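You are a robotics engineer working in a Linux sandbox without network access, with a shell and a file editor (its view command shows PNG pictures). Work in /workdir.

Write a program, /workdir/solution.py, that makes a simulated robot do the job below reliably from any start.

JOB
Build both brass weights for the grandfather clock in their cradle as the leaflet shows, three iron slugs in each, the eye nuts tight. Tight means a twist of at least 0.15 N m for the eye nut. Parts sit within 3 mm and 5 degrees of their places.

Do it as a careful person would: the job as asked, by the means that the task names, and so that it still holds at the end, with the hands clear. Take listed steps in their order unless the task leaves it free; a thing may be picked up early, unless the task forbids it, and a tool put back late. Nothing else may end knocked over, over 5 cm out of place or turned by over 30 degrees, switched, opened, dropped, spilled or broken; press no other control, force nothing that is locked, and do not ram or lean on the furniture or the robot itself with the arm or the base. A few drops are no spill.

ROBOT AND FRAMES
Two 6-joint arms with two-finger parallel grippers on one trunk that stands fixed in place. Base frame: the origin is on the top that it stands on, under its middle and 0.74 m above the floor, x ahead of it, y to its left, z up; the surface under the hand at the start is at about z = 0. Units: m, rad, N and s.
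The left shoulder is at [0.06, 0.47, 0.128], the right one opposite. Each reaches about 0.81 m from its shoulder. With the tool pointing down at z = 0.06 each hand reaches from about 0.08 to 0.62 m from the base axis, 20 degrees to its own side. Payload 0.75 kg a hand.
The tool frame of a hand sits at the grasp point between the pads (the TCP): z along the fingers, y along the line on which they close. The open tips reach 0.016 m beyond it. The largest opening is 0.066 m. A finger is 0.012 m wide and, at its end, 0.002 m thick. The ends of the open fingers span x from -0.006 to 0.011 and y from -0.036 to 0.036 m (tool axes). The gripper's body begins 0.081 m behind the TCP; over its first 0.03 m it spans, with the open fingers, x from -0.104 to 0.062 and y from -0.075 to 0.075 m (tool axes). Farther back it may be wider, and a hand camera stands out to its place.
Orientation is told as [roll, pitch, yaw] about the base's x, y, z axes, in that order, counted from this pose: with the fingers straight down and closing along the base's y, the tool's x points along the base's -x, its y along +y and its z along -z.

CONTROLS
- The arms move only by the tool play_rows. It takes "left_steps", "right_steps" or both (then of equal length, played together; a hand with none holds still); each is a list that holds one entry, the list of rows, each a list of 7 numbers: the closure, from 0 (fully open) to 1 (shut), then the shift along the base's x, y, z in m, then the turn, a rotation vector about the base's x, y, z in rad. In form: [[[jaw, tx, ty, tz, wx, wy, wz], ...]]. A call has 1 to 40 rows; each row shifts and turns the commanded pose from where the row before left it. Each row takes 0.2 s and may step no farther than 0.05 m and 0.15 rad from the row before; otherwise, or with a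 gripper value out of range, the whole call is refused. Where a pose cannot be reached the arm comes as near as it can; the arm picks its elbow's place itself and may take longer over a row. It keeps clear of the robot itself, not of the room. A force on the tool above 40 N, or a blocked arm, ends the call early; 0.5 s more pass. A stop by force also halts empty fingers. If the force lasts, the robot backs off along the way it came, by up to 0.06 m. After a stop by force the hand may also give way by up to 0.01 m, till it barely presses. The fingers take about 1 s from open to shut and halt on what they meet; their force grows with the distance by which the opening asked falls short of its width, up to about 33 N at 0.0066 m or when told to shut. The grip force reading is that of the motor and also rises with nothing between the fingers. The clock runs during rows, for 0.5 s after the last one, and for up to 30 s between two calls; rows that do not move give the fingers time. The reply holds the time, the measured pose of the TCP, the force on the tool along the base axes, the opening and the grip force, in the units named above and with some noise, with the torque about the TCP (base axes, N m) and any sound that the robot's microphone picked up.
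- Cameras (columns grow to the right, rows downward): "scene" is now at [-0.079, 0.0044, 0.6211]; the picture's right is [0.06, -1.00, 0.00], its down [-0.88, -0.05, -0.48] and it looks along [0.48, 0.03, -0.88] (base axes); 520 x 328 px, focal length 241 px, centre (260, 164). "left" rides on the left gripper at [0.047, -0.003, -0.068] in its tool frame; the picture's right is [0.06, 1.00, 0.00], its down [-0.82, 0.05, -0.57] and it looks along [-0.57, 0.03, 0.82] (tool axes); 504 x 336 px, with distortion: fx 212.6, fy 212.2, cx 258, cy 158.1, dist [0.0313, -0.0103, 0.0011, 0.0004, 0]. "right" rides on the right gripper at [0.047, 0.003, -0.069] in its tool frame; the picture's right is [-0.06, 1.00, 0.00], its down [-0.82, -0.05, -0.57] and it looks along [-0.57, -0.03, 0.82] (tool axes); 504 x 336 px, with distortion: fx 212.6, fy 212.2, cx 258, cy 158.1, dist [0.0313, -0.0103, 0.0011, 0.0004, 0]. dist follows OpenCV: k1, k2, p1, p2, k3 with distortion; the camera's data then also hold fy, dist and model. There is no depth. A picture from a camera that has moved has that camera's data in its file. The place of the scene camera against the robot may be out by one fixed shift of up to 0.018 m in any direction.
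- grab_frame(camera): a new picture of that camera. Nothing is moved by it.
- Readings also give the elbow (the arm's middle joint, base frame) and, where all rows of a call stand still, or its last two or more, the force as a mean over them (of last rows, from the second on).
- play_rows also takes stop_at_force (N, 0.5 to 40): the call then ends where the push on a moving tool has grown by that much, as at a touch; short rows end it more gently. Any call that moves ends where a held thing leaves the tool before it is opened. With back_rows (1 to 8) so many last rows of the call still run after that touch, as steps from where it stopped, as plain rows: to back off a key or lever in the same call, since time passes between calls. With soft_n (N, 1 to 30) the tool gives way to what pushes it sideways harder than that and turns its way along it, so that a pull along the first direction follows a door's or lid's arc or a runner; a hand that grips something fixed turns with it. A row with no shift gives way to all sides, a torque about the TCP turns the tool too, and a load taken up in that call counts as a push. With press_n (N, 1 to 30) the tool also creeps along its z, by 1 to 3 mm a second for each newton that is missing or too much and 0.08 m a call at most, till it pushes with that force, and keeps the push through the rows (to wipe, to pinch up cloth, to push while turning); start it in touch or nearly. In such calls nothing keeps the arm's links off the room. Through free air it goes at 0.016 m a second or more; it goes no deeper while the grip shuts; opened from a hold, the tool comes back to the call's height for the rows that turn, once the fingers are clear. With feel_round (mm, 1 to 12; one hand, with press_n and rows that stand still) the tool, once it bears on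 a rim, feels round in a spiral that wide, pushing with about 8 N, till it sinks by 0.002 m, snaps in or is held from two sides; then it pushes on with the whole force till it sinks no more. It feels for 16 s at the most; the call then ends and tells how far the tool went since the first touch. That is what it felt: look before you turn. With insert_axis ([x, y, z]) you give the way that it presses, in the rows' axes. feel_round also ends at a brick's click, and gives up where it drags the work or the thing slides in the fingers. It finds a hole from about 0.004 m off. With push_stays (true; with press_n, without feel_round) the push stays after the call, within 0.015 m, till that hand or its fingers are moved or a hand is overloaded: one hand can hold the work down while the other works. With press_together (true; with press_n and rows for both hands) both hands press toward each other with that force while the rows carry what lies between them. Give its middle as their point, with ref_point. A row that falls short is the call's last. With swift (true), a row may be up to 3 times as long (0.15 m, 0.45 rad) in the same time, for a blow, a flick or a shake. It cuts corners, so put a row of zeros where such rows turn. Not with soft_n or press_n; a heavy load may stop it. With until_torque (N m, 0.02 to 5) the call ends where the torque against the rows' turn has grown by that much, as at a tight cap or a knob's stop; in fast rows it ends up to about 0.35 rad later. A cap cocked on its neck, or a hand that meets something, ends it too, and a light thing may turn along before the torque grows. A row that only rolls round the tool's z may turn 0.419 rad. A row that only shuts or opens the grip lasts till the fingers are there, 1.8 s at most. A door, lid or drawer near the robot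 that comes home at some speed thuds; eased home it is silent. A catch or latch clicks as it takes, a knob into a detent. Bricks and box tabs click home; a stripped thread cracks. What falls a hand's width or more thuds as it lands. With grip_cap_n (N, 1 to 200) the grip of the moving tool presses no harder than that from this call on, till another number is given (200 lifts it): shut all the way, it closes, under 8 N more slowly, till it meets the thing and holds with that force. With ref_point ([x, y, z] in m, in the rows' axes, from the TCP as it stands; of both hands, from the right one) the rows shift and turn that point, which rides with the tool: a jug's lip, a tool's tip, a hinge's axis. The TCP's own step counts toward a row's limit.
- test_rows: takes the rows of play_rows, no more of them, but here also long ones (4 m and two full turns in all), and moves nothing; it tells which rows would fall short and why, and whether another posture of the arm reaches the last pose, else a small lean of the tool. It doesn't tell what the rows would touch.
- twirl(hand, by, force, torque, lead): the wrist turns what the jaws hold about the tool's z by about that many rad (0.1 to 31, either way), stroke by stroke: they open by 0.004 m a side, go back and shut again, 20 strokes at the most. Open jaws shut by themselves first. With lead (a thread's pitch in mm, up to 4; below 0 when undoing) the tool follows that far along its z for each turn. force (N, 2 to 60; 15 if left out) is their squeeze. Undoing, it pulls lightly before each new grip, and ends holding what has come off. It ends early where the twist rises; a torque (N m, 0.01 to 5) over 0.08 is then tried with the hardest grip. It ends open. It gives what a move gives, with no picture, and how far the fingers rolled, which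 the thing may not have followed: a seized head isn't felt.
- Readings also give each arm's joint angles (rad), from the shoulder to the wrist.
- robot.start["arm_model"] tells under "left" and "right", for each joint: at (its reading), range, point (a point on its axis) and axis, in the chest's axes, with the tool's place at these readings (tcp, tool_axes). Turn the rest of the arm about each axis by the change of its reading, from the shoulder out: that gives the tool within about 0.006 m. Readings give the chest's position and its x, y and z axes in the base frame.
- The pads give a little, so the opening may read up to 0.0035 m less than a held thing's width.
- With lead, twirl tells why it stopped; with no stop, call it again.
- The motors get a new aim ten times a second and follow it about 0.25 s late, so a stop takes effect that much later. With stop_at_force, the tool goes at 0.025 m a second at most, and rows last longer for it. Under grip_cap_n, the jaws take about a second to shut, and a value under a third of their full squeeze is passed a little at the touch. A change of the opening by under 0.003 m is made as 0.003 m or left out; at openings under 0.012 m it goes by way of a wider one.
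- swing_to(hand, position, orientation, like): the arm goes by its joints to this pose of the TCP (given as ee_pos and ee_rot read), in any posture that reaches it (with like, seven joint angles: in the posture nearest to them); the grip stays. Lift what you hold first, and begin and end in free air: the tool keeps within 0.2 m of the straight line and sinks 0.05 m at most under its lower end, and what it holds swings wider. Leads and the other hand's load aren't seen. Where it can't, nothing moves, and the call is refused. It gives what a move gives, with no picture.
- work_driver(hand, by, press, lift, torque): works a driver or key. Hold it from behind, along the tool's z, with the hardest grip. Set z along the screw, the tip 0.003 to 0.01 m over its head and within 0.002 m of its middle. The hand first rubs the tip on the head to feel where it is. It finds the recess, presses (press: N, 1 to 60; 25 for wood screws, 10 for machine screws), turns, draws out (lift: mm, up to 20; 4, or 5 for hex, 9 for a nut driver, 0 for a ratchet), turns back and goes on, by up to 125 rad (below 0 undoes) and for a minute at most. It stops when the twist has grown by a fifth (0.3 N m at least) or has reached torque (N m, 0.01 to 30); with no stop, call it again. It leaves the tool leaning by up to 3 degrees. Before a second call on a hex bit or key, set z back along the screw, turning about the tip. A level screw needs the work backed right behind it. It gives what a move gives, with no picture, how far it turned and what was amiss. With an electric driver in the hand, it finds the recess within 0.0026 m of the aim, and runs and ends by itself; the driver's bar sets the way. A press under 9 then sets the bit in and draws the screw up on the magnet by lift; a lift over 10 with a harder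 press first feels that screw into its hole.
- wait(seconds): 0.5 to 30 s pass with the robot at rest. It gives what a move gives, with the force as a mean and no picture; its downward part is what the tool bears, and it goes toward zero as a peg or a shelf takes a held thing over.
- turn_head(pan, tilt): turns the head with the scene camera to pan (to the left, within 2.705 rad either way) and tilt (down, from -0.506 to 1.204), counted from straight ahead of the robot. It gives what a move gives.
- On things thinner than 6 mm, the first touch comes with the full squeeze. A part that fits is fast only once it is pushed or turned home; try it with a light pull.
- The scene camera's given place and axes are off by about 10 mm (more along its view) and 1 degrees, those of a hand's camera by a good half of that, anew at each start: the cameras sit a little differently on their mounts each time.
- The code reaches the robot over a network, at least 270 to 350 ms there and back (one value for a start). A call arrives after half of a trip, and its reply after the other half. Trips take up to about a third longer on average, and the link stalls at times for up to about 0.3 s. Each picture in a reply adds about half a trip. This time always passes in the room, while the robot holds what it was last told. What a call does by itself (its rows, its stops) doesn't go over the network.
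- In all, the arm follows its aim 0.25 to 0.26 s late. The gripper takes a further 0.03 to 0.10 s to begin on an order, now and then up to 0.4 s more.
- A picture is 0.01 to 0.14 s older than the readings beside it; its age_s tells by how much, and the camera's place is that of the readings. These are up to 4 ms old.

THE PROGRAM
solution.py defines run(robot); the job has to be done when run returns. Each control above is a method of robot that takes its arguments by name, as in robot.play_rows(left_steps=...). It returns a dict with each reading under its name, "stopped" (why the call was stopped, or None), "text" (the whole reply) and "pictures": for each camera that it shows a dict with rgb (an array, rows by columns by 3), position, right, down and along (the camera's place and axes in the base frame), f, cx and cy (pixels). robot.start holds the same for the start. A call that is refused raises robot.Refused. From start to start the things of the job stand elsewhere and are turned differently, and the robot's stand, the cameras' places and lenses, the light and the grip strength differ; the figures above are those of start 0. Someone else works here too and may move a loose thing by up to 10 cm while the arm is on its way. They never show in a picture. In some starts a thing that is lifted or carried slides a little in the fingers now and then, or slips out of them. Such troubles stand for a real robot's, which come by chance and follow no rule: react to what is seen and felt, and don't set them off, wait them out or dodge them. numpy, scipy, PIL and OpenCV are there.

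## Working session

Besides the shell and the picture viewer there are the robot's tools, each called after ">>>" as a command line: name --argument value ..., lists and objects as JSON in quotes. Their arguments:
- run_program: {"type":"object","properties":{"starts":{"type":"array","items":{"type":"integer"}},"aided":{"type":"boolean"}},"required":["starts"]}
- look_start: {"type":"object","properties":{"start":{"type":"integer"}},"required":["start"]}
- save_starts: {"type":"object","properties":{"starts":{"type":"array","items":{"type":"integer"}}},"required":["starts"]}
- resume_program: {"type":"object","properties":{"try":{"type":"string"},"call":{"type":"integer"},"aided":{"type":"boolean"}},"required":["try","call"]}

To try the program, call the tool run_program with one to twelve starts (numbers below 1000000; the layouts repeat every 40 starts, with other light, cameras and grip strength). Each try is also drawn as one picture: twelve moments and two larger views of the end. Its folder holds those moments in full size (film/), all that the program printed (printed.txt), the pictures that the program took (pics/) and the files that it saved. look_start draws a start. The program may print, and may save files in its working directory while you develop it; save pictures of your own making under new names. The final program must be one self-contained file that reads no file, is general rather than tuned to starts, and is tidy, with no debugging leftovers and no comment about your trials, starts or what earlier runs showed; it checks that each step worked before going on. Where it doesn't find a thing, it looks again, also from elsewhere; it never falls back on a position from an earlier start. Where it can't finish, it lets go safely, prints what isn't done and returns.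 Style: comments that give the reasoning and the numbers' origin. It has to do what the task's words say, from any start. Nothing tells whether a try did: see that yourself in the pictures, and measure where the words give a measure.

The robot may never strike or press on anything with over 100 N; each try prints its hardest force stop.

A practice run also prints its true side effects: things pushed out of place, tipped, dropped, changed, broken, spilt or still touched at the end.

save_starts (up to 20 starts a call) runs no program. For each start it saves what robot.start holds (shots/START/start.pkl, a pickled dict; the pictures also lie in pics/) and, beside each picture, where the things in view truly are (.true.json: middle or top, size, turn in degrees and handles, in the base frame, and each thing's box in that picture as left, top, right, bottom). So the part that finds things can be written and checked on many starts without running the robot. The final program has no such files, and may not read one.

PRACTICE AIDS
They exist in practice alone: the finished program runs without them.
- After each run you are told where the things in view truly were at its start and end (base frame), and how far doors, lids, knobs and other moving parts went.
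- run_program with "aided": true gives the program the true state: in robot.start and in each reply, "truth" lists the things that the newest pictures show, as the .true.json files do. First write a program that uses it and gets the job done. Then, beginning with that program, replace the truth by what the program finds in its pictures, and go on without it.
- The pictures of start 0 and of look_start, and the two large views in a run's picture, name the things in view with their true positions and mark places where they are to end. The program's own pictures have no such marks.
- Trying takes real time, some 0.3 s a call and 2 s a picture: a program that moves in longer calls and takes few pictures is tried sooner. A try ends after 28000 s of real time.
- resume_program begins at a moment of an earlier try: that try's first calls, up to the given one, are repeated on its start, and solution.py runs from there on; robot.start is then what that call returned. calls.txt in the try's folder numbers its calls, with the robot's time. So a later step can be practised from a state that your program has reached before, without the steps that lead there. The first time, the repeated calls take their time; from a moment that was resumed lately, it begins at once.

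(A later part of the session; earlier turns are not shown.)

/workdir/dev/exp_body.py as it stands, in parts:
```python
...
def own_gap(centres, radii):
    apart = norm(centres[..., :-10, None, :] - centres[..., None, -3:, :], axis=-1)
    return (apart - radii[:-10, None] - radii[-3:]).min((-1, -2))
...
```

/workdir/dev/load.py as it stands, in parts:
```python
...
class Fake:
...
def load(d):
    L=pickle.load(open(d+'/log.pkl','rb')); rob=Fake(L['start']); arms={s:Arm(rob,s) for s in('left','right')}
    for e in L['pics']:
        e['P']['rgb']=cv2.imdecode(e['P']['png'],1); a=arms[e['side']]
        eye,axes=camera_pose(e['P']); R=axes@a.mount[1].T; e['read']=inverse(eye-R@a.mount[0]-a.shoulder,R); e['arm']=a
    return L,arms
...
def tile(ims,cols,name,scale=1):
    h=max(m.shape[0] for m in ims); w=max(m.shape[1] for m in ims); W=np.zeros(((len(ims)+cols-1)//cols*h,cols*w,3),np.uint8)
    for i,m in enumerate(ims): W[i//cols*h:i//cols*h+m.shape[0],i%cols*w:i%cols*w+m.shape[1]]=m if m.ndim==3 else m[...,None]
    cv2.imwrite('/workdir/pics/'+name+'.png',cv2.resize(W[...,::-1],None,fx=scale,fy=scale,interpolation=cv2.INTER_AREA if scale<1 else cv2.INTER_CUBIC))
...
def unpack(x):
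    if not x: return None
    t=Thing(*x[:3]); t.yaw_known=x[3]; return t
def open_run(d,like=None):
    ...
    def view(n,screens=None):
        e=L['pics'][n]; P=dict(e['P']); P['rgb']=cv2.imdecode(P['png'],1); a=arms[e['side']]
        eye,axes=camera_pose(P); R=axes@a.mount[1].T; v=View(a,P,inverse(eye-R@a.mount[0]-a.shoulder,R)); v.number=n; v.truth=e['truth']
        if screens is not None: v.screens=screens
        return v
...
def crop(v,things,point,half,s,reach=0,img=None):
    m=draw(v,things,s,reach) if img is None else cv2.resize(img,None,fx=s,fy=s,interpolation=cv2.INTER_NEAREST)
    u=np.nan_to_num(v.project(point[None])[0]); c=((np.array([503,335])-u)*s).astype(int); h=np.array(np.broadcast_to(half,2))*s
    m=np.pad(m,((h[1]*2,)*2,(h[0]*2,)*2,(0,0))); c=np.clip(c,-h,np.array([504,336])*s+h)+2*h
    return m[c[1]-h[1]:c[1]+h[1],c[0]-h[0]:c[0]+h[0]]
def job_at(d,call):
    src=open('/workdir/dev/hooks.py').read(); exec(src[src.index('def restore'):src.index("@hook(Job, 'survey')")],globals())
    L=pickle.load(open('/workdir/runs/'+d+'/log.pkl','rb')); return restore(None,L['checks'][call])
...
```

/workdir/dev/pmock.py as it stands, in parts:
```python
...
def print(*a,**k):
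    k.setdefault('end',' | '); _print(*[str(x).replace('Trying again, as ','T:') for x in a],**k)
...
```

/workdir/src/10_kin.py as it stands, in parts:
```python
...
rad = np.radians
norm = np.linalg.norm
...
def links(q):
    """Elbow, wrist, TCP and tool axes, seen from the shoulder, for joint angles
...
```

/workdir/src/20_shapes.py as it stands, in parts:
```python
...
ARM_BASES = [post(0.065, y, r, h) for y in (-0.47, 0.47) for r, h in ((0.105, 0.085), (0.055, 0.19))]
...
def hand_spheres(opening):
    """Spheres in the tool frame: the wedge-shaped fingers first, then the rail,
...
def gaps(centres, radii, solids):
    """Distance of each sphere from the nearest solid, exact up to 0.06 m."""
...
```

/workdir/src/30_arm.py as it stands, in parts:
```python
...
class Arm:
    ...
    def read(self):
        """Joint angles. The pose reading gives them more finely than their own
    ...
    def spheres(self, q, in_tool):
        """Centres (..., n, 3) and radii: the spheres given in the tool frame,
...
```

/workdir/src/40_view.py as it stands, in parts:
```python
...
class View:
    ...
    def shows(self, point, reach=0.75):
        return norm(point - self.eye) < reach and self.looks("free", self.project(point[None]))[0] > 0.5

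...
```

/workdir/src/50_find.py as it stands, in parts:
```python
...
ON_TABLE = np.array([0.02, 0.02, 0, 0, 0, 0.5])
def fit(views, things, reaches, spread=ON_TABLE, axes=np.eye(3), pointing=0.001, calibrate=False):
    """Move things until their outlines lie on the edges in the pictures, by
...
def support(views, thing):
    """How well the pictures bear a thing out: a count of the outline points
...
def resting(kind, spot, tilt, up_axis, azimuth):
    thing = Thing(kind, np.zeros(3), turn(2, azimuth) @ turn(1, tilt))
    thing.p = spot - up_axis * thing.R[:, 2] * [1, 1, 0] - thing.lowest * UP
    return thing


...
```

View /workdir/runs/039_start65/film.png

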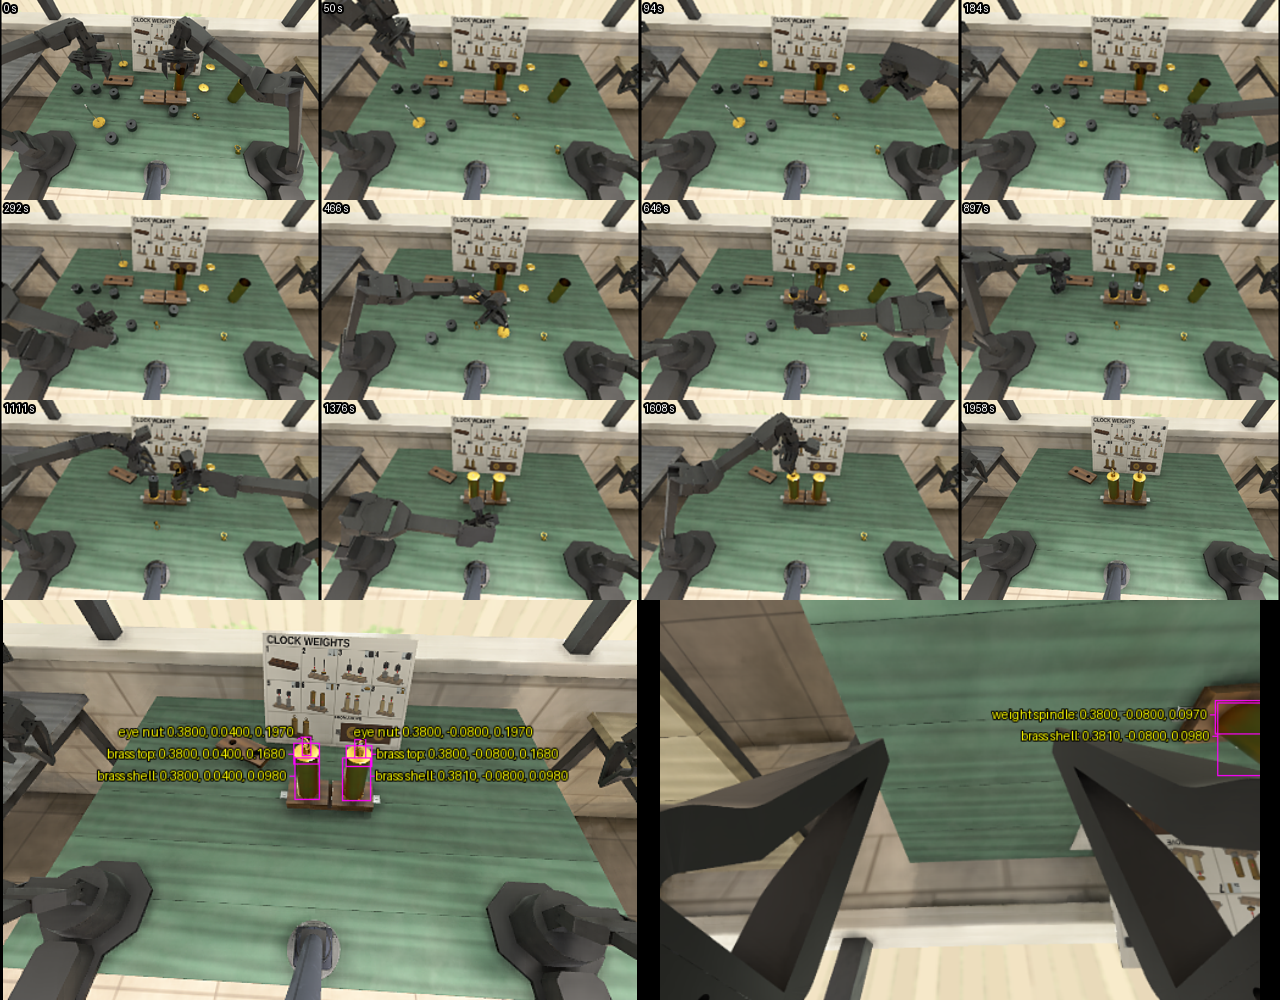

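```bash
cd /workdir; cat > /tmp/t.py <<'EOF'
exec(open('dev/load.py').read())
L=pickle.load(open('runs/039_start65/log.pkl','rb'))
last=None
for i,e in enumerate(L['pics']):
    for t in e['truth'] or []:
        if t['name']=='parts board':
            k=(tuple(t['centre']),t['yaw'])
            if k!=last: print(i,e['call'],k); last=k
for i,e in enumerate(L['pics']):
    if 420<e['call']<500: print(i,e['call'],[(t['centre'],t['tilt']) for t in e['truth'] if t['name']=='iron slug' and t['centre'][1]>0.15],[(t['centre'],t['yaw']) for t in e['truth'] if t['name']=='parts board'])
EOF
OMP_NUM_THREADS=1 python /tmp/t.py; awk '$1>=423 && $1<=500' runs/039_start65/diag.txt | cut -c1-220; grep -c "left the tool" runs/03[569]_*/diag.txt
```

```text
0 6 ((0.49, 0.26, 0.009), -90.0)
82 440 ((0.54, 0.248, 0.009), -117.0)
78 422 [([0.134, 0.21, 0.021], 0), ([0.411, 0.369, 0.021], 0)] [([0.49, 0.26, 0.009], -90.0)]
79 423 [([0.134, 0.21, 0.021], 0), ([0.411, 0.369, 0.021], 0)] [([0.49, 0.26, 0.009], -90.0)]
80 426 [([0.134, 0.21, 0.021], 0), ([0.411, 0.369, 0.021], 0)] [([0.49, 0.26, 0.009], -90.0)]
81 428 [([0.134, 0.21, 0.021], 0), ([0.411, 0.369, 0.021], 0)] [([0.49, 0.26, 0.009], -90.0)]
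82 440 [([0.134, 0.21, 0.021], 0), ([0.425, 0.289, 0.021], 0)] [([0.54, 0.248, 0.009], -117.0)]
83 442 [([0.134, 0.21, 0.021], 0), ([0.425, 0.289, 0.021], 0)] [([0.54, 0.248, 0.009], -117.0)]
84 444 [([0.134, 0.21, 0.021], 0), ([0.425, 0.289, 0.021], 0)] [([0.54, 0.248, 0.009], -117.0)]
85 446 [([0.134, 0.21, 0.021], 0), ([0.425, 0.289, 0.021], 0)] [([0.54, 0.248, 0.009], -117.0)]
86 448 [([0.134, 0.21, 0.021], 0), ([0.425, 0.289, 0.021], 0)] [([0.54, 0.248, 0.009], -117.0)]
87 460 [([0.425, 0.289, 0.021], 0)] [([0.54, 0.248, 0.009], -117.0)]
88 461 [([0.425, 0.289, 0.021], 0)] [([0.54, 0.248, 0.009], -117.0)]
89 481 [([0.425, 0.289, 0.021], 0)] [([0.54, 0.248, 0.009], -117.0)]
90 482 [([0.425, 0.289, 0.021], 0)] [([0.54, 0.248, 0.009], -117.0)]
91 485 [([0.425, 0.289, 0.021], 0)] [([0.54, 0.248, 0.009], -117.0)]
92 487 [([0.425, 0.289, 0.021], 0)] [([0.54, 0.248, 0.009], -117.0)]
93 497 [] [([0.54, 0.248, 0.009], -117.0)]
94 498 [] [([0.54, 0.248, 0.009], -117.0)]
423 875    find_seated slug [375.4, -81.7, 76.0] sup 64 0.87 pics [78, 79] err [-5.6, -0.9, 1.0] tilt 0.5/0 yaw 0.0/-85.0
423 875 CHECKPOINT [3, 3]
423 875 PICK left slug[405.8, 368.8, 0.0] 
426 886    locate slug [405.9, 368.3, 1.0] sup 118 0.88 pics [80] err [-5.1, -0.7, 1.0] tilt 0.0/0 yaw 19.1/-83.0
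428 889    locate slug [405.9, 368.7, 1.5] sup 189 0.97 pics [81] err [-5.1, -0.3, 1.5] tilt 0.0/0 yaw 19.1/-83.0
433 896    lower left give 1.10 left -0.8 err [0.2, 1.3, -0.8] calls 4 20.3:-0.4,0.2/2 4.1:0.0,0.1/1 0.7:0.3,1.4/0 -0.8:0.2,1.3/-0
435 900 PUT_ON left 1
436 903 STOP stopped in row 10 (left hand): the held thing left the tool; the commanded pose is now the measured one
437 904 TROUBLE the left arm was stopped: stopped in row 10 (left hand): the held thing left the tool; the commanded pose is now the measured one
437 904 RECOVER
438 906 SEARCH
444 920 CHECKPOINT [3, 3]
444 920 PICK left slug[129.4, 209.8, 0.0] 
446 924    locate slug [130.7, 208.9, 0.4] sup 137 0.96 pics [85] err [-3.3, -1.1, 0.4] tilt 0.0/0 yaw 3.3/0.0
448 929    locate slug [130.7, 210.0, 0.1] sup 144 0.96 pics [86] err [-3.3, -0.0, 0.1] tilt 0.0/0 yaw 3.3/0.0
454 937    lower left give 0.84 left 0.3 err [0.4, 0.1, 0.3] calls 5 22.7:-0.3,0.7/1 9.2:0.1,-0.0/-0 5.1:1.0,-0.4/0 1.8:-0.0,0.6/-1 0.3:0.4,0.1/0
456 941 PUT_ON left 0
461 957    measure slug [375.4, -80.9, 207.2] share 0.91 pics [87, 88] err [-5.5, 1.0, 0.2] tilt 0.2/1 yaw 129.8/127.0
461 957    in hand moved [0.3, 0.3, 0.2] [ 0.1 -0.  -0. ] refs [[-1.0, 0.2, 0.1], [-0.6, 0.6, 0.5]]
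477 981    lower left give 3.19 left 0.3 err [-0.1, -0.3, 0.3] calls 13 75.2:-0.5,-0.2/2 72.8:-0.8,-0.2/2 70.8:-1.3,-0.6/3 68.4:-1.7,-0.4/3 67.4:-1.2,0.1/4 66.9:-0.9,0.3/6 62.9:-0.7,-0.4/5 60.5:-0.0,-0.6/5 40.8:0.7,0.2/5
477 981    release slug finger tilt 59 open 0.0482 q [-1.22  0.56  1.33  1.08  0.67 -1.39]
482 985    find_seated slug [375.5, -81.5, 118.0] sup 36 0.70 pics [89, 90] err [-5.6, -0.6, 1.0] tilt 0.3/0 yaw -0.0/127.0
482 985 CHECKPOINT [4, 3]
482 985 PICK left slug[419.7, 289.1, 0.0] 
485 996    locate slug [419.2, 288.2, 1.1] sup 116 0.87 pics [91] err [-5.8, -0.8, 1.1] tilt 0.0/0 yaw 2.5/-56.0
487 1000    locate slug [417.5, 290.1, 0.6] sup 75 0.61 pics [92] err [-7.5, 1.1, 0.6] tilt 0.0/0 yaw 2.5/-56.0
492 1008    lower left give 1.53 left -0.3 err [0.0, 2.3, -0.3] calls 4 14.4:-0.3,-0.0/-0 4.5:-0.2,0.1/-1 1.4:-0.2,0.7/-2 -0.3:0.0,2.3/-1
494 1011 PUT_ON left 1
498 1021    measure slug [376.1, 39.1, 209.2] share 0.94 pics [93, 94] err [-6.7, 1.3, 0.2] tilt 0.6/1 yaw -10.1/-68.0
498 1021    in hand moved [-1.0, 0.1, 0.1] [ 0.3  0.2 -0.2] refs [[0.0, 0.0, 0.0], [0.2, 0.8, 0.4]]
runs/035_start107/diag.txt:0
runs/035_start119/diag.txt:0
runs/035_start128/diag.txt:0
runs/035_start129/diag.txt:0
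runs/035_start59/diag.txt:0
runs/035_start60/diag.txt:0
runs/035_start74/diag.txt:0
runs/035_start77/diag.txt:0
runs/036_start44/diag.txt:2
runs/036_start46/diag.txt:2
runs/036_start52/diag.txt:3
runs/036_start54/diag.txt:0
runs/036_start55/diag.txt:1
runs/036_start56/diag.txt:2
runs/036_start61/diag.txt:0
runs/036_start62/diag.txt:4
runs/036_start63/diag.txt:2
runs/036_start64/diag.txt:0
runs/036_start65/diag.txt:0
runs/036_start66/diag.txt:0
runs/039_start44/diag.txt:6
runs/039_start65/diag.txt:4
runs/039_start66/diag.txt:4
runs/039_start70/diag.txt:0
runs/039_start71/diag.txt:2
runs/039_start75/diag.txt:2
runs/039_start78/diag.txt:2
```

```bash
cd /workdir; for s in 44 66 75 78; do echo == $s; grep -n "TROUBLE\|STOP\|TEXT" -B2 runs/039_start$s/diag.txt | cut -c1-210 | grep -v "^--" | head -48; done
```

```text
== 44
87-349 710    locate slug [409.5, 284.9, 1.2] sup 103 0.71 pics [75] err [1.5, 3.9, 1.2] tilt 0.0/0 yaw -6.3/-173.0
88-354 717    lower left give 1.37 left -0.5 err [-0.5, 0.7, -0.5] calls 4 14.7:-1.2,0.8/0 4.4:0.9,0.9/-1 2.2:0.0,0.4/-0 -0.5:-0.5,0.7/-0
89:356 721 STOP stopped in row 4 (left hand): the held thing left the tool; the commanded pose is now the measured one
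90:357 722 TROUBLE the left arm was stopped: stopped in row 4 (left hand): the held thing left the tool; the commanded pose is now the measured one
107-405 827    locate slug [220.3, 407.2, 1.5] sup 173 0.97 pics [86] err [3.3, 2.2, 1.5] tilt 0.0/0 yaw 11.9/-172.0
108-413 838    lower left give 0.60 left -0.2 err [0.0, 0.3, -0.2] calls 7 28.5:3.3,-1.1/1 18.7:0.8,0.1/0 9.7:0.6,0.1/0 4.8:-0.1,0.3/0 2.7:-0.6,0.3/-0 0.9:-0.4,0.6/-0 -0.2:0.0,0.3/0
109:415 841 STOP stopped in row 4 (left hand): the held thing left the tool; the commanded pose is now the measured one
110:416 843 TROUBLE the left arm was stopped: stopped in row 4 (left hand): the held thing left the tool; the commanded pose is now the measured one
170-626 1243    locate nut [248.9, -284.7, 10.9] sup 34 0.81 pics [122] err [3.9, 1.3, 0.3] tilt 103.0/103 yaw 143.2/56.0
171-639 1270    lower right give 0.74 left 0.4 err [-0.7, -0.1, 0.4] calls 8 22.1:0.2,-0.1/0 12.0:-0.5,-0.5/2 3.2:-0.9,-0.0/-0 0.5:-1.0,-0.3/-1 0.5:-1.0,-0.2/0 0.5:-0.9,-0.1/1 0.4:-0.7,-0.1/2
172:641 1273 STOP stopped in row 3 (right hand): the held thing left the tool; the commanded pose is now the measured one
173:642 1274 TROUBLE the right arm was stopped: stopped in row 3 (right hand): the held thing left the tool; the commanded pose is now the measured one
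210-786 1547    roll 3.14 q6 1.88 twist 0.08 open 0.0027 [1.2, -2.6, -6.0]
211-788 1551    roll -3.14 q6 -1.24 twist 0.08 open 0.0464 [0.9, -0.5, -2.4]
212:792 1558 STOP stopped in row 4 (right hand): the torque grew by the amount asked; the commanded pose is now the measured one
213-793 1559    roll 3.14 q6 -0.19 twist 0.01 open 0.0042 [0.0, 0.0, 0.0]
214-794 1560    roll 0.12 q6 -0.08 twist 0.36 open 0.0042 [0.4, 0.0, -0.1]
215:800 1570 TROUBLE the nut's eye is not between the fingers
218-801 1572 TIGHTEN 0
219-806 1585    find_seated nut [383.9, -26.7, 175.5] sup 56 0.87 pics [134, 135] err [3.9, 3.3, -1.0] tilt 0.2/0 yaw 153.4/62.0
220:815 1604 STOP stopped in row 3 (right hand): the torque grew by the amount asked; the commanded pose is now the measured one
261-952 1860    roll 3.14 q6 1.87 twist 0.10 open 0.0042 [0.6, -0.2, -1.7]
262-954 1865    roll -3.14 q6 -1.26 twist 0.11 open 0.0464 [-0.6, -0.3, -1.2]
263:959 1873 STOP stopped in row 6 (left hand): the torque grew by the amount asked; the commanded pose is now the measured one
== 66
32-156 360 PICK left slug[333.2, 315.7, 0.0] 
33-159 373    locate slug [333.2, 315.7, 0.0] sup -116 -0.96 pics [48] err [27.2, -51.3, -0.0] tilt 0.0/0 yaw -2.2/120.0
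34:159 373 TROUBLE a slug is not where it was
51-209 469    locate slug [127.5, 125.7, -0.5] sup 117 0.83 pics [59] err [1.5, -2.3, -0.5] tilt 0.0/0 yaw -21.5/49.0
52-214 476    lower left give 1.11 left 0.5 err [0.2, -0.5, 0.5] calls 4 17.1:1.0,0.6/0 6.0:0.9,0.1/2 3.5:0.1,-0.5/1 0.5:0.2,-0.5/1
53:216 480 STOP stopped in row 3 (left hand): the held thing left the tool; the commanded pose is now the measured one
54:217 481 TROUBLE the left arm was stopped: stopped in row 3 (left hand): the held thing left the tool; the commanded pose is now the measured one
61-235 522    lower left give 1.46 left -1.1 err [-0.6, 0.8, -1.1] calls 4 14.0:2.7,-2.0/1 5.1:1.7,0.6/1 2.3:1.3,0.9/0 -1.1:-0.6,0.8/-1
62-237 525 PUT_ON left 1
63:238 527 STOP stopped in row 5 (left hand): the held thing left the tool; the commanded pose is now the measured one
64:239 529 TROUBLE the left arm was stopped: stopped in row 5 (left hand): the held thing left the tool; the commanded pose is now the measured one
180-642 1290 TIGHTEN 0
181-649 1311    roll 3.14 q6 0.56 twist 0.06 open 0.0023 [-1.2, 0.7, 0.2]
182:650 1312 TEXT heard: thud
183:654 1319 TROUBLE the nut's eye is not between the fingers
186-655 1320 TIGHTEN 0
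187-660 1334    find_seated nut [332.6, 16.5, 179.1] sup -2 -0.06 pics [133, 134] err [-117.5, 124.5, 193.6] tilt 0.1/103 yaw 56.3/-154.0
188:660 1334 TROUBLE a nut is no longer on its rod
230-828 1740    roll 3.14 q6 1.74 twist 0.06 open 0.0038 [-2.0, -0.3, -3.9]
231-830 1746    roll -3.14 q6 -1.39 twist 0.04 open 0.0464 [-1.3, 0.3, -6.0]
232:834 1751 STOP stopped in row 4 (left hand): the torque grew by the amount asked; the commanded pose is now the measured one
238-848 1773 PICK right nut[458.4, -133.9, 10.9] 
239-851 1781    locate nut [459.6, -131.3, 10.9] sup 27 0.84 pics [160] err [2.0, -4.8, 0.3] tilt 103.0/103 yaw -67.6/-154.0
240:851 1781 TROUBLE a nut cannot be reached after all
283-1007 2086    roll 3.14 q6 1.89 twist 0.11 open 0.0040 [-1.4, -0.4, -0.3]
284-1009 2090    roll -3.14 q6 -1.23 twist 0.08 open 0.0462 [-2.1, -0.9, -0.3]
285:1017 2101 STOP stopped in row 7 (left hand): the torque grew by the amount asked; the commanded pose is now the measured one
== 75
128-441 910 DRAG nut[123.6, -377.4, 15.4] 
129-444 920    locate nut [126.1, -377.4, 15.4] sup 20 0.69 pics [90] err [8.6, -4.1, 8.1] tilt 93.7/103 yaw -58.4/-177.0
130:445 926 TEXT right hand out of reach, approached as far as the arm can: row 25 (row 25: the arm would meet the robot's body; short by 0.001 m and 0.07 rad)
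131:446 927 TROUBLE the right arm was stopped: a pose was out of reach
132:446 927 TROUBLE the right arm was stopped: a pose was out of reach
136-447 929 DRAG nut[126.1, -377.4, 15.4] 
137-449 936    locate nut [125.5, -378.3, 15.4] sup 27 0.73 pics [91] err [5.8, -4.9, 8.1] tilt 93.7/103 yaw -52.2/-177.0
138:450 942 TEXT right hand out of reach, approached as far as the arm can: row 23 (row 23: the arm would meet the robot's body; short by 0.001 m and 0.087 rad)
139:451 943 STOP stopped (right hand): the arm was blocked (hand on the robot's body); the commanded pose is now the measured one
140:451 943 TROUBLE the right arm was stopped: a pose was out of reach
141:451 943 TROUBLE the right arm was stopped: a pose was out of reach
145-452 945 DRAG nut[125.5, -378.3, 15.4] 
146-454 952    locate nut [126.5, -379.0, 15.4] sup 19 0.71 pics [92] err [8.1, -5.6, 8.1] tilt 93.7/103 yaw -55.9/-177.0
147:455 959 TEXT right hand out of reach, approached as far as the arm can: row 23 (row 23: the arm would meet the robot's body; short by 0.002 m and 0.07 rad)
148:456 960 TROUBLE the right arm was stopped: a pose was out of reach
149:456 960 TROUBLE the right arm was stopped: a pose was out of reach
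233-773 1555    roll 3.14 q6 1.88 twist 0.07 open 0.0040 [-0.6, -2.2, -2.1]
234-775 1560    roll -3.14 q6 -1.25 twist 0.06 open 0.0456 [-2.9, -6.0, -12.6]
235:783 1572 STOP stopped in row 8 (left hand): the torque grew by the amount asked; the commanded pose is now the measured one
244-809 1624    lower right give 1.66 left -0.0 err [0.8, -2.7, -0.0] calls 4 43.3:-1.2,0.2/1 23.1:-0.6,0.1/1 5.3:-0.1,-0.1/1 -0.0:0.8,-2.7/-2
245-811 1627 PUT_ON right 1
246:812 1630 STOP stopped in row 9 (right hand): the held thing left the tool; the commanded pose is now the measured one
247:812 1630 TEXT heard: thud
248:813 1631 TROUBLE the right arm was stopped: stopped in row 9 (right hand): the held thing left the tool; the commanded pose is now the measured one
286-942 1920    roll 3.14 q6 1.88 twist 0.08 open 0.0039 [-0.7, 1.3, -1.6]
287-944 1925    roll -3.14 q6 -1.25 twist 0.05 open 0.0462 [0.0, 1.3, -1.2]
288:949 1932 STOP stopped in row 6 (left hand): the torque grew by the amount asked; the commanded pose is now the measured one
== 78
33-186 414    lower left give 2.52 left 4.8 err [-0.2, -0.3, 4.7] calls 11 88.5:-1.1,1.3/2 67.2:-0.2,-0.4/1 47.9:0.4,-1.1/1 28.3:-1.5,0.9/2 6.4:-0.9,-0.7/-0 5.2:-0.3,-0.6/1 5.2:-0.3,-0.7/4 4.8:-0.1,-1.2/6 4.7:-
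34-186 414    release spindle finger tilt 64 open 0.0053 q [-1.05  0.56  1.58 -1.37  1.    1.97]
35:190 421 TROUBLE the spindle needs another grip
103-437 850 PICK left slug[258.4, 383.9, 0.0] 
104-440 862    locate slug [258.4, 383.9, 0.0] sup -130 -0.96 pics [84] err [-65.6, 18.9, -0.0] tilt 0.0/0 yaw -13.0/-39.0
105:440 862 TROUBLE a slug is not where it was
155-614 1181    locate top [216.1, -470.0, 0.1] sup 45 0.90 pics [114] err [-2.7, -2.7, -0.2] tilt 5.0/0 yaw -118.7/97.0
156-632 1206    lower right give 0.42 left 1.2 err [-0.5, 0.3, 1.2] calls 17 85.8:-0.2,0.8/-0 78.2:0.6,-0.0/-1 70.9:-0.7,-0.8/-1 64.5:0.0,-0.6/0 57.1:0.5,0.6/0 48.5:0.9,0.2/-1 40.9:-1.0,-0.4/-1 34.6:-0.5,0.3/-0
157:634 1210 STOP stopped in row 6 (right hand): the held thing left the tool; the commanded pose is now the measured one
158:635 1212 TROUBLE the right arm was stopped: stopped in row 6 (right hand): the held thing left the tool; the commanded pose is now the measured one
206-835 1579    roll 3.14 q6 1.88 twist 0.09 open 0.0043 [-1.8, 0.9, -0.2]
207-837 1584    roll -3.14 q6 -1.25 twist 0.07 open 0.0459 [-0.3, -1.3, 0.1]
208:845 1595 STOP stopped in row 7 (right hand): the torque grew by the amount asked; the commanded pose is now the measured one
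249-995 1868    roll 3.14 q6 1.88 twist 0.07 open 0.0040 [-0.8, 0.3, -3.0]
250-997 1873    roll -3.14 q6 -1.25 twist 0.08 open 0.0462 [-0.7, -0.3, -2.7]
251:1004 1883 STOP stopped in row 4 (right hand): the torque grew by the amount asked; the commanded pose is now the measured one
```

```bash
cd /workdir; cat dev/ev_body.py; awk '$1>=436 && $1<=500' runs/039_start75/diag.txt | cut -c1-240; sed -n 150,305p src/50_find.py
```

```text
exec(open('dev/load.py').read())
import re
from collections import Counter
D=pickle.load(open('runs/038_start44/body.pkl','rb'))
def arm(side):
    a=Arm.__new__(Arm); a.side=side; a.shoulder=np.array([.06,.47 if side=='left' else -.47,.128]); a.errors=np.zeros(17); return a
A={s:arm(s) for s in('left','right')}
S=[];why=Counter()
for side,op,path,text in D:
    m=re.search(r'\(row (\d+): ([^;]*);',text)
    why[m.group(2) if m else text[:30]]+=1
    if m and "body" in m.group(2): k=int(m.group(1)); S.append((side,op,path[k-1],path[k],path[:k]))
    elif not m: S.append((side,op,path[-1],None,path))
if __name__=='__main__':
    print(why)
    names=['finger']*28+['rail']*4+['cam']*2+['motor']*4+['wrist']*3+['fore']*7
    T={}
    for side,op,q0,q1,_ in S:
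        a=A[side]; c,r=a.spheres(q0 if q1 is None else q1,hand_spheres(op))
        G={'post':gaps(c[:-3],r[:-3],ARM_BASES[::2]),'plate':gaps(c[:-3],r[:-3],ARM_BASES[1::2]),'mast':gaps(c[:-3],r[:-3],MAST),'upper':(norm(c[:-10,None]-c[-3:],axis=-1)-r[:-10,None]-r[-3:]).min(1)}
        k=min(G,key=lambda k:G[k].min()); i=G[k].argmin()
        T.setdefault((k,names[i],q1 is not None),[]).append(G[k].min())
    for k in sorted(T): print(k,len(T[k]),(np.percentile(T[k],[0,10,50,90,100])*1000).round(0))
437 905    lower right give 2.62 left 1.7 err [0.2, -0.2, 1.4] calls 19 136.4:0.0,-0.4/1 136.1:0.9,-0.9/4 135.6:1.1,-1.3/6 134.3:1.5,-1.4/7 130.8:0.3,-0.5/6 126.0:-0.2,0.6/4 123.7:-0.0,0.6/4 104.4:-1.3,0.4/4 82.6:0.2,0.4/3 61.1:-0.5,0.6/1 4
437 905    release shell finger tilt 48 open 0.0553 q [ 1.18  0.3   1.69 -0.79  0.51 -2.09]
441 910    find_seated shell [335.3, 18.0, 28.4] sup 105 0.93 pics [88, 89] err [4.2, -2.2, -0.6] tilt 0.2/0 yaw -0.0/-86.0
441 910 CHECKPOINT [5, 4]
441 910 RELAY nut[123.6, -377.4, 15.4] 
441 910 DRAG nut[123.6, -377.4, 15.4] 
444 920    locate nut [126.1, -377.4, 15.4] sup 20 0.69 pics [90] err [8.6, -4.1, 8.1] tilt 93.7/103 yaw -58.4/-177.0
445 926 TEXT right hand out of reach, approached as far as the arm can: row 25 (row 25: the arm would meet the robot's body; short by 0.001 m and 0.07 rad)
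446 927 TROUBLE the right arm was stopped: a pose was out of reach
446 927 TROUBLE the right arm was stopped: a pose was out of reach
446 927 RECOVER
447 929 CHECKPOINT [5, 4]
447 929 RELAY nut[126.1, -377.4, 15.4] 
447 929 DRAG nut[126.1, -377.4, 15.4] 
449 936    locate nut [125.5, -378.3, 15.4] sup 27 0.73 pics [91] err [5.8, -4.9, 8.1] tilt 93.7/103 yaw -52.2/-177.0
450 942 TEXT right hand out of reach, approached as far as the arm can: row 23 (row 23: the arm would meet the robot's body; short by 0.001 m and 0.087 rad)
451 943 STOP stopped (right hand): the arm was blocked (hand on the robot's body); the commanded pose is now the measured one
451 943 TROUBLE the right arm was stopped: a pose was out of reach
451 943 TROUBLE the right arm was stopped: a pose was out of reach
451 943 RECOVER
452 945 CHECKPOINT [5, 4]
452 945 RELAY nut[125.5, -378.3, 15.4] 
452 945 DRAG nut[125.5, -378.3, 15.4] 
454 952    locate nut [126.5, -379.0, 15.4] sup 19 0.71 pics [92] err [8.1, -5.6, 8.1] tilt 93.7/103 yaw -55.9/-177.0
455 959 TEXT right hand out of reach, approached as far as the arm can: row 23 (row 23: the arm would meet the robot's body; short by 0.002 m and 0.07 rad)
456 960 TROUBLE the right arm was stopped: a pose was out of reach
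456 960 TROUBLE the right arm was stopped: a pose was out of reach
456 960 RECOVER
457 961 CHECKPOINT [5, 4]
457 961 RELAY nut[126.5, -379.0, 15.4] 
457 961 DRAG nut[126.5, -379.0, 15.4] 
459 969    locate nut [128.1, -375.1, 15.4] sup 22 0.75 pics [93] err [8.2, -1.6, 8.1] tilt 93.7/103 yaw -51.9/-177.0
474 994    lower right give 0.39 left 3.4 err [-0.3, -0.2, 3.4] calls 12 19.2:-0.6,-0.3/0 13.7:-0.5,0.9/0 12.4:-0.5,0.3/0 11.1:0.8,0.7/1 8.9:-0.1,-0.5/-0 8.0:-0.6,-0.8/0 5.9:-0.2,-0.0/-0 5.5:-0.4,-0.1/1 3.7:-0.1,-0.1/1 3.6:-0.2,-0.2/2 3.4:-
483 1008 SEARCH
489 1024 CHECKPOINT [5, 4]
489 1024 RELAY shell[410.6, -268.1, 0.0]
489 1024 PICK right shell[410.6, -268.1, 0.0] 
491 1036    locate shell [410.1, -267.5, 1.5] sup 134 0.96 pics [97] err [3.1, -2.5, 1.5] tilt 0.0/0 yaw 10.0/-51.0
493 1041    locate shell [409.7, -267.8, 1.5] sup 62 0.90 pics [98] err [2.7, -2.8, 1.5] tilt 0.0/0 yaw 10.0/-51.0
498 1049    lower right give 1.53 left -0.2 err [-0.2, -0.0, -0.2] calls 4 21.5:0.7,-0.5/2 5.0:0.6,-1.8/2 2.1:0.6,-0.7/2 -0.2:-0.2,-0.0/2
500 1052 SET_ASIDE right


def plan_of(views, height):
    """A level slice through the scene: for each material, the share of the
    views that show it at each cell. A view in which something else is in the
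    way counts for little."""
    votes = {name: np.zeros(GRID.shape[:2]) for name in ("table", "brass", "iron", "wood", "free")}
    for view in views:
        uv = view.project(GRID + height * UP)
        near = norm(GRID - view.eye, axis=-1) < min(0.65, 3 * view.eye[2])
        for name in votes:
            votes[name] += near * view.looks(name, uv)
    free, table = votes.pop("free"), votes["table"]
    plan = {name: count / (0.8 * (count + table * (name != "table")) + 0.2 * free + 0.3)
            for name, count in votes.items()}
    return plan | {"seen": free}


def find_table(views):
    """The cells of the table's top: the hull of the largest green patch."""
    labels, _ = ndimage.label(ndimage.binary_opening(plan_of(views, 0.0)["table"] > 0.6, iterations=3))
    cells = np.argwhere(labels.T == np.bincount(labels[labels > 0]).argmax()).astype(np.int32)
    return cv2.fillConvexPoly(np.zeros(labels.shape, np.uint8), cv2.convexHull(cells), 1) > 0


def find_block(kind, inside, around, yaws):
    """The best place for a block's footprint: on 'inside', within 'around'."""
    half = PIECES[kind][0][1].max(0)
    offsets = np.dstack(np.mgrid[-70:71, -70:71]) * CELL
    best = -np.inf, None
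    for yaw in yaws:
        over = (np.abs(offsets @ turn(2, yaw)[:2, :2]) - half[:2]).max(-1)
        body, border = over < 0, (over > 0.004) & (over < 0.024)
        score = (cv2.filter2D(inside, -1, body / body.sum(), borderType=cv2.BORDER_CONSTANT)
                 + cv2.filter2D(around, -1, border / border.sum(), borderType=cv2.BORDER_CONSTANT))
        if score.max() > best[0]:
            best = score.max(), Thing(kind, GRID.reshape(-1, 3)[score.argmax()], turn(2, yaw))
    return best


def find_fixtures(views):
    """The cradle, the parts board and the leaflet, or None. The two wooden
    blocks look much alike, so each is tried as the one that is found first."""
    plan, options = plan_of(views, 0.02), []
    for kinds in (("cradle", "board"), ("board", "cradle")):
        wood, blocks = plan["wood"], {}
        for kind in kinds:
            yaws = np.arange(-30, 31, 5) if kind == "cradle" else np.arange(-90, 90, 6)
            blocks[kind] = find_block(kind, wood, plan["table"] - plan["wood"], rad(yaws))[1]
            fit(views, [blocks[kind]], (7, 5, 3, 2))
            wood = wood - 2 * (blocks[kind].solids()[0].distance(GRID) < 0.01)
        options.append([blocks["cradle"], blocks["board"]])
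    fixtures = max(options, key=lambda blocks: sum(support(views, thing)[0] for thing in blocks))
    if support(views, fixtures[0])[1] < 0.6 or support(views, fixtures[1])[1] < 0.3:
        return None
    # The leaflet stands behind the cradle, on the one large patch where no
    # view shows table.
    table = ramp(plan_of(views, 0.0)["table"], 0.1, 0.4)
    ahead = GRID[..., 0] - fixtures[0].p[0]
    zone = (ahead > 0.05) & (ahead < 0.45) & (np.abs(GRID[..., 1]) < 0.5)
    score, leaflet = find_block("leaflet", zone * (1 - table), table, rad(np.arange(-20, 21, 2)))
    return fixtures + [leaflet] if score >= 1 else None


# How parts come to rest: the tilt of their axis, how far up it the middle of
# what touches the ground is, and the headings worth trying. The usual ways come
# first, then those of a part that has tipped over, then those of a part that
# leans on something, where the fit may change its tilt and height as well.
ANY_WAY = np.array([0.02, 0.02, 0.01, 0.2, 0.2, 0.5])
LYING = {"spindle": (100, 0.014), "slug": (90, 0.021), "shell": (90, 0.069), "nut": (103, 0.018)}
RESTING = [(ON_TABLE, [("slug", 0, 0.02, [0]), ("shell", 0, 0.01, [0]), ("top", 0, 0.01, [0]),
                       ("spindle", 0, 0.018, [0]), ("nut", *LYING["nut"], range(0, 360, 30))]),
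           (ON_TABLE, [("spindle", 33, 0.014, range(0, 360, 15)), ("spindle", *LYING["spindle"], range(0, 360, 12)),
                       ("slug", *LYING["slug"], range(0, 180, 30)), ("shell", *LYING["shell"], range(0, 180, 15)),
                       ("nut", 0, 0.01, range(0, 180, 45))]),
           (ANY_WAY, [("spindle", 16, 0.016, range(0, 360, 45)), ("spindle", 50, 0.014, range(0, 360, 20)),
                      ("spindle", 72, 0.014, range(0, 360, 15)), ("spindle", 88, 0.014, range(0, 360, 15)),
                      ("slug", 25, 0.02, range(0, 360, 60)), ("top", 25, 0.01, range(0, 360, 60)),
                      ("shell", 75, 0.069, range(0, 360, 20)), ("nut", 75, 0.018, range(0, 360, 45))])]


def resting(kind, spot, tilt, up_axis, azimuth):
    thing = Thing(kind, np.zeros(3), turn(2, azimuth) @ turn(1, tilt))
    thing.p = spot - up_axis * thing.R[:, 2] * [1, 1, 0] - thing.lowest * UP
    return thing


def identify(views, spot, material, area):
    """The part that best explains a patch of brass or iron, or None. A less
    usual way to rest has to be clearly better."""
    views = sorted((view for view in views if view.shows(spot, 0.6)), key=lambda view: norm(view.eye - spot))[:8]
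    best, count, share = None, 0, 0
    for spread, ways in RESTING:
        guesses = [resting(kind, spot, rad(tilt), up_axis, rad(azimuth))
                   for kind, tilt, up_axis, azimuths in ways for azimuth in azimuths
                   if PIECES[kind][0][0] == material and (area < 0.0016 if kind == "nut" else area > 0.0007)]
        for guess in guesses:
            fit(views, [guess], (6, 4), spread, pointing=0.0003)
        to_beat = 1.2 * count
        for guess in sorted(guesses, key=lambda guess: -support(views, guess)[0])[:3]:
            fit(views, [guess], (4, 3, 2), spread, pointing=0.0003)
            if support(views, guess)[0] > max(count, to_beat) and guess.lowest > -0.004:
                best, (count, share) = guess, support(views, guess)
        if share > 0.75 and best.kind != "top":  # which a leaning spindle's disc passes for
            break
    if share <= 0.45 or count <= 15 + 2 * len(views):
        return None
    best.yaw_known = best.kind == "nut"
    return best


def find_parts(views, table, known, blocks=()):
    """All parts on the table, or on one of these blocks, that the views show,
    but for the known things."""
    ground = GRID.copy()
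    for thing in blocks:
        ground[thing.solids()[0].distance(GRID) < 0.002, 2] = thing.height
    points, parts = ground + 0.011 * UP, []
    plan = plan_of(views, points[..., 2:])
    solids = solids_of(thing for thing in known if thing not in blocks) + MAST
    clear = gaps(points, np.zeros(1), solids + [post(0.06, y, 0.09, 0.1) for y in (-0.47, 0.47)]) > 0.002
    clear &= ndimage.minimum_filter(table, 9) & (plan["seen"] > 1.5)
    clear &= (ndimage.uniform_filter(plan["table"] + (ground[..., 2] > 0), 30) > 0.25)
    for material in ("brass", "iron"):
        patches = ndimage.binary_fill_holes(clear & (plan[material] > 0.5))
        while True:
            density = ndimage.gaussian_filter(patches * 1.0, 0.014 / CELL)
            if density.max() < 0.12:
                break
            labels, _ = ndimage.label(patches)
            peak = np.unravel_index((density * patches).argmax(), density.shape)
            patch = labels == labels[peak]
            near = patch & (norm(GRID - GRID[peak], axis=-1) < 0.04)
            level = ground[peak] * UP
            part = identify(views, GRID[near].mean(0) + level, material, near.sum() * CELL**2)
            if part is None and patch.sum() > 1.3 * near.sum():
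                part = identify(views, GRID[patch].mean(0) + level, material, patch.sum() * CELL**2)
            if part is not None and gaps(part.spheres()[:, :3], np.zeros(1), solids).min() > 0.004:
                parts.append(part)
                solids += part.solids()
                patches &= gaps(points, np.zeros(1), part.solids()) > 0.008
            patches &= ~near | (norm(GRID - GRID[peak], axis=-1) > 0.03)
    return parts


def calibrate(views, fixtures, parts):
    """Fine calibration on the cradle, the board and the standing parts. From
    afar the thin brass discs show only their bright face, so their height is
    left a little free."""
    things = fixtures[:2] + [part for part in parts if part.upright]
    spread = [ON_TABLE + 0.002 * np.eye(6)[2] * (thing.kind in ("top", "spindle")) for thing in things]
    fit(views, things, (6, 4, 3, 2, 2), spread, calibrate=True)
    for part in parts:
        part.p[2] *= not part.upright
```

```bash
cd /workdir; cat > /tmp/t.py <<'EOF'
exec(open('dev/load.py').read())
L=open_run('039_start75'); V=[L['view'](n) for n in range(24)]
C=L['checks'][min(L['checks'])]
nut=[unpack(t) for t in C['loose'] if t[0]=='nut' and t[1][1]<-0.3][0]; print(nut.p,nut.lowest,support(V,nut))
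spot=nut.middle*[1,1,0]
views = sorted((view for view in V if view.shows(spot, 0.6)), key=lambda view: norm(view.eye - spot))[:8]
print([v.number for v in views])
G=[resting('nut',spot,rad(103),0.018,rad(a)) for a in range(0,360,30)]
for g in G: fit(views,[g],(6,4,4,3,2),ON_TABLE,pointing=0.0003)
g=max(G,key=lambda g:support(views,g)[0]); print(g.p,support(views,g),support(views,nut))
ims=[crop(v,[nut],nut.middle,(30,30),4) for v in views[:6]]+[crop(v,[g],nut.middle,(30,30),4) for v in views[:6]]
W=[L['view'](n) for n in (90,91,92,93)]
ims+=[crop(v,[g],nut.middle,(30,30),4) for v in W]
tile(ims,6,'dbg')
j=job_at('039_start75',441); a=j.arms[1]
for m in L['moves']:
    if m[0] in (445,450,451,455,460,461) and m[1]=='right':
        for nm,q in (('cmd',m[2]+a.errors[:6]),('goal',m[3]),('got',m[4])):
            hand=hand_spheres(m[7]); _,_,p,R=links(q-a.errors[:6]); c=a.shoulder+p+hand[:,:3]@R.T; gg=gaps(c,hand[:,3],ARM_BASES); i=gg.argmin()
            print(m[0],nm,q.round(2),'tcp',(a.shoulder+p).round(3),'gap %.4f'%gg.min(),i,'r %.3f z %.3f'%(norm(c[i,:2]-[.065,-.47]),c[i,2]),'own %.3f'%own_gap(*a.spheres(q,hand)),'op',m[7])
print(a.errors.round(3))
EOF
OMP_NUM_THREADS=1 python /tmp/t.py; cat dev/exp_body.py
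```

```text
[ 0.1236 -0.3774  0.0154] 0.004976020007999437 (np.float64(40.309768284410936), np.float64(0.6988197129534801))
[19, 20, 22, 13, 16, 3]
[ 0.1239 -0.3777  0.0109] (np.float64(74.8797915320094), np.float64(0.9117577556005793)) (np.float64(40.65269593052651), np.float64(0.71522600717966))
451 cmd [ 0.7  -0.11  2.38  0.21  1.53  0.09] tcp [ 0.128 -0.344  0.088] gap 0.0018 2 r 0.111 z 0.076 own 0.117 op 0.066
451 goal [ 0.7  -0.1   2.38  0.22  1.53  0.09] tcp [ 0.128 -0.344  0.087] gap 0.0018 2 r 0.111 z 0.076 own 0.117 op 0.066
451 got [ 0.7  -0.1   2.38  0.22  1.53  0.09] tcp [ 0.128 -0.344  0.087] gap 0.0018 2 r 0.111 z 0.076 own 0.117 op 0.066
460 cmd [ 0.9  -0.2   2.39  0.1   1.45  0.16] tcp [ 0.125 -0.34   0.085] gap 0.0091 2 r 0.118 z 0.076 own 0.125 op 0.066
460 goal [ 0.9  -0.19  2.39  0.1   1.45  0.16] tcp [ 0.125 -0.34   0.085] gap 0.0093 2 r 0.118 z 0.075 own 0.125 op 0.066
460 got [ 0.89 -0.19  2.39  0.1   1.45  0.15] tcp [ 0.126 -0.34   0.085] gap 0.0100 2 r 0.119 z 0.075 own 0.125 op 0.066
461 cmd [ 0.9  -0.2   2.39  0.1   1.45  0.16] tcp [ 0.125 -0.34   0.085] gap 0.0213 2 r 0.130 z 0.077 own 0.125 op 0.0
461 goal [ 0.9  -0.19  2.39  0.1   1.45  0.16] tcp [ 0.125 -0.34   0.085] gap 0.0215 2 r 0.131 z 0.077 own 0.125 op 0.0
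461 got [ 0.9  -0.19  2.39  0.1   1.45  0.16] tcp [ 0.125 -0.34   0.084] gap 0.0214 2 r 0.130 z 0.077 own 0.125 op 0.0
[ 0.017 -0.002 -0.009 -0.064 -0.013  0.017 -0.001  0.001  0.001 -0.005  0.003  0.002  0.005  0.002  0.006  0.003 -0.   ]


import pickle
def own_gap(centres, radii):
    apart = norm(centres[..., :-10, None, :] - centres[..., None, -3:, :], axis=-1)
    return (apart - radii[:-10, None] - radii[-3:]).min((-1, -2))
def body(arm,q,opening):
    c,r=arm.spheres(np.nan_to_num(q),hand_spheres(opening))
    return np.minimum(gaps(c[...,:-3,:],r[:-3],ARM_BASES+MAST).min(-1),own_gap(c,r))
def run(robot):
    arms=[Arm(robot,s) for s in('left','right')]; arms[0].other,arms[1].other=arms[::-1]
    for a in arms: a.swing([a.q-0.2*np.eye(6)[1],PARK]); a.anchor()
    rng=np.random.default_rng(5); out=[]
    while len(out)<COUNT:
        a=arms[len(out)%2]; opening=rng.choice([0.066,0.066,0.03,0.0])
        if rng.random()<0.85: p=a.shoulder*[1,1,0]+heading(rng.uniform(-2.2,2.2))*rng.uniform(.08,.26)+UP*rng.choice([rng.uniform(.015,.06),rng.uniform(.015,.3)])
        else: p=heading(rng.uniform(-1.8,1.8))*rng.uniform(.03,.2)+UP*rng.uniform(.015,.4)
        R=attitude(rng.uniform(0,6.3),rad(rng.uniform(-60,65)))
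        centre=a.shoulder if norm((p-a.shoulder)[:2])<.27 else np.array([-0.128*p[2],0,0])
        away=unit(unit((p-centre)*[1,1,0])*rng.uniform(0,1)+UP*rng.uniform(0,1))
        line=a.joints(p+np.linspace(.1,0,26)[:,None]*away,np.broadcast_to(R,(26,3,3)))
        if range_left(line).min()<0 or np.abs(np.diff(line,axis=0)).max()>.15: continue
        g=body(a,line,opening)
        if not(g[0]>.03 and g[-1]<-0.02): continue
        c,r=a.spheres(line[-1],hand_spheres(opening))
        if (c[:,2]-r).min()<0: continue
        way=a.read+np.linspace(0,1,15)[1:,None]*(line[0]-a.read)
        if body(a,way,opening).min()<.025: continue
        path=np.vstack([a.read,way,line[1:]]); _,_,P,RR=links(path)
        rows=[[1-opening/.066,*map(float,P[i+1]-P[i]),*map(float,to_rotvec(RR[i+1]@RR[i].T))] for i in range(len(path)-1)]
        try: r=robot.test_rows(**{a.side+'_steps':[rows]})
        except robot.Refused as e: r={'text':'REFUSED '+str(e)}
        out.append((a.side,opening,path,r['text']))
        pass
    pickle.dump(out,open('body.pkl','wb'))
```

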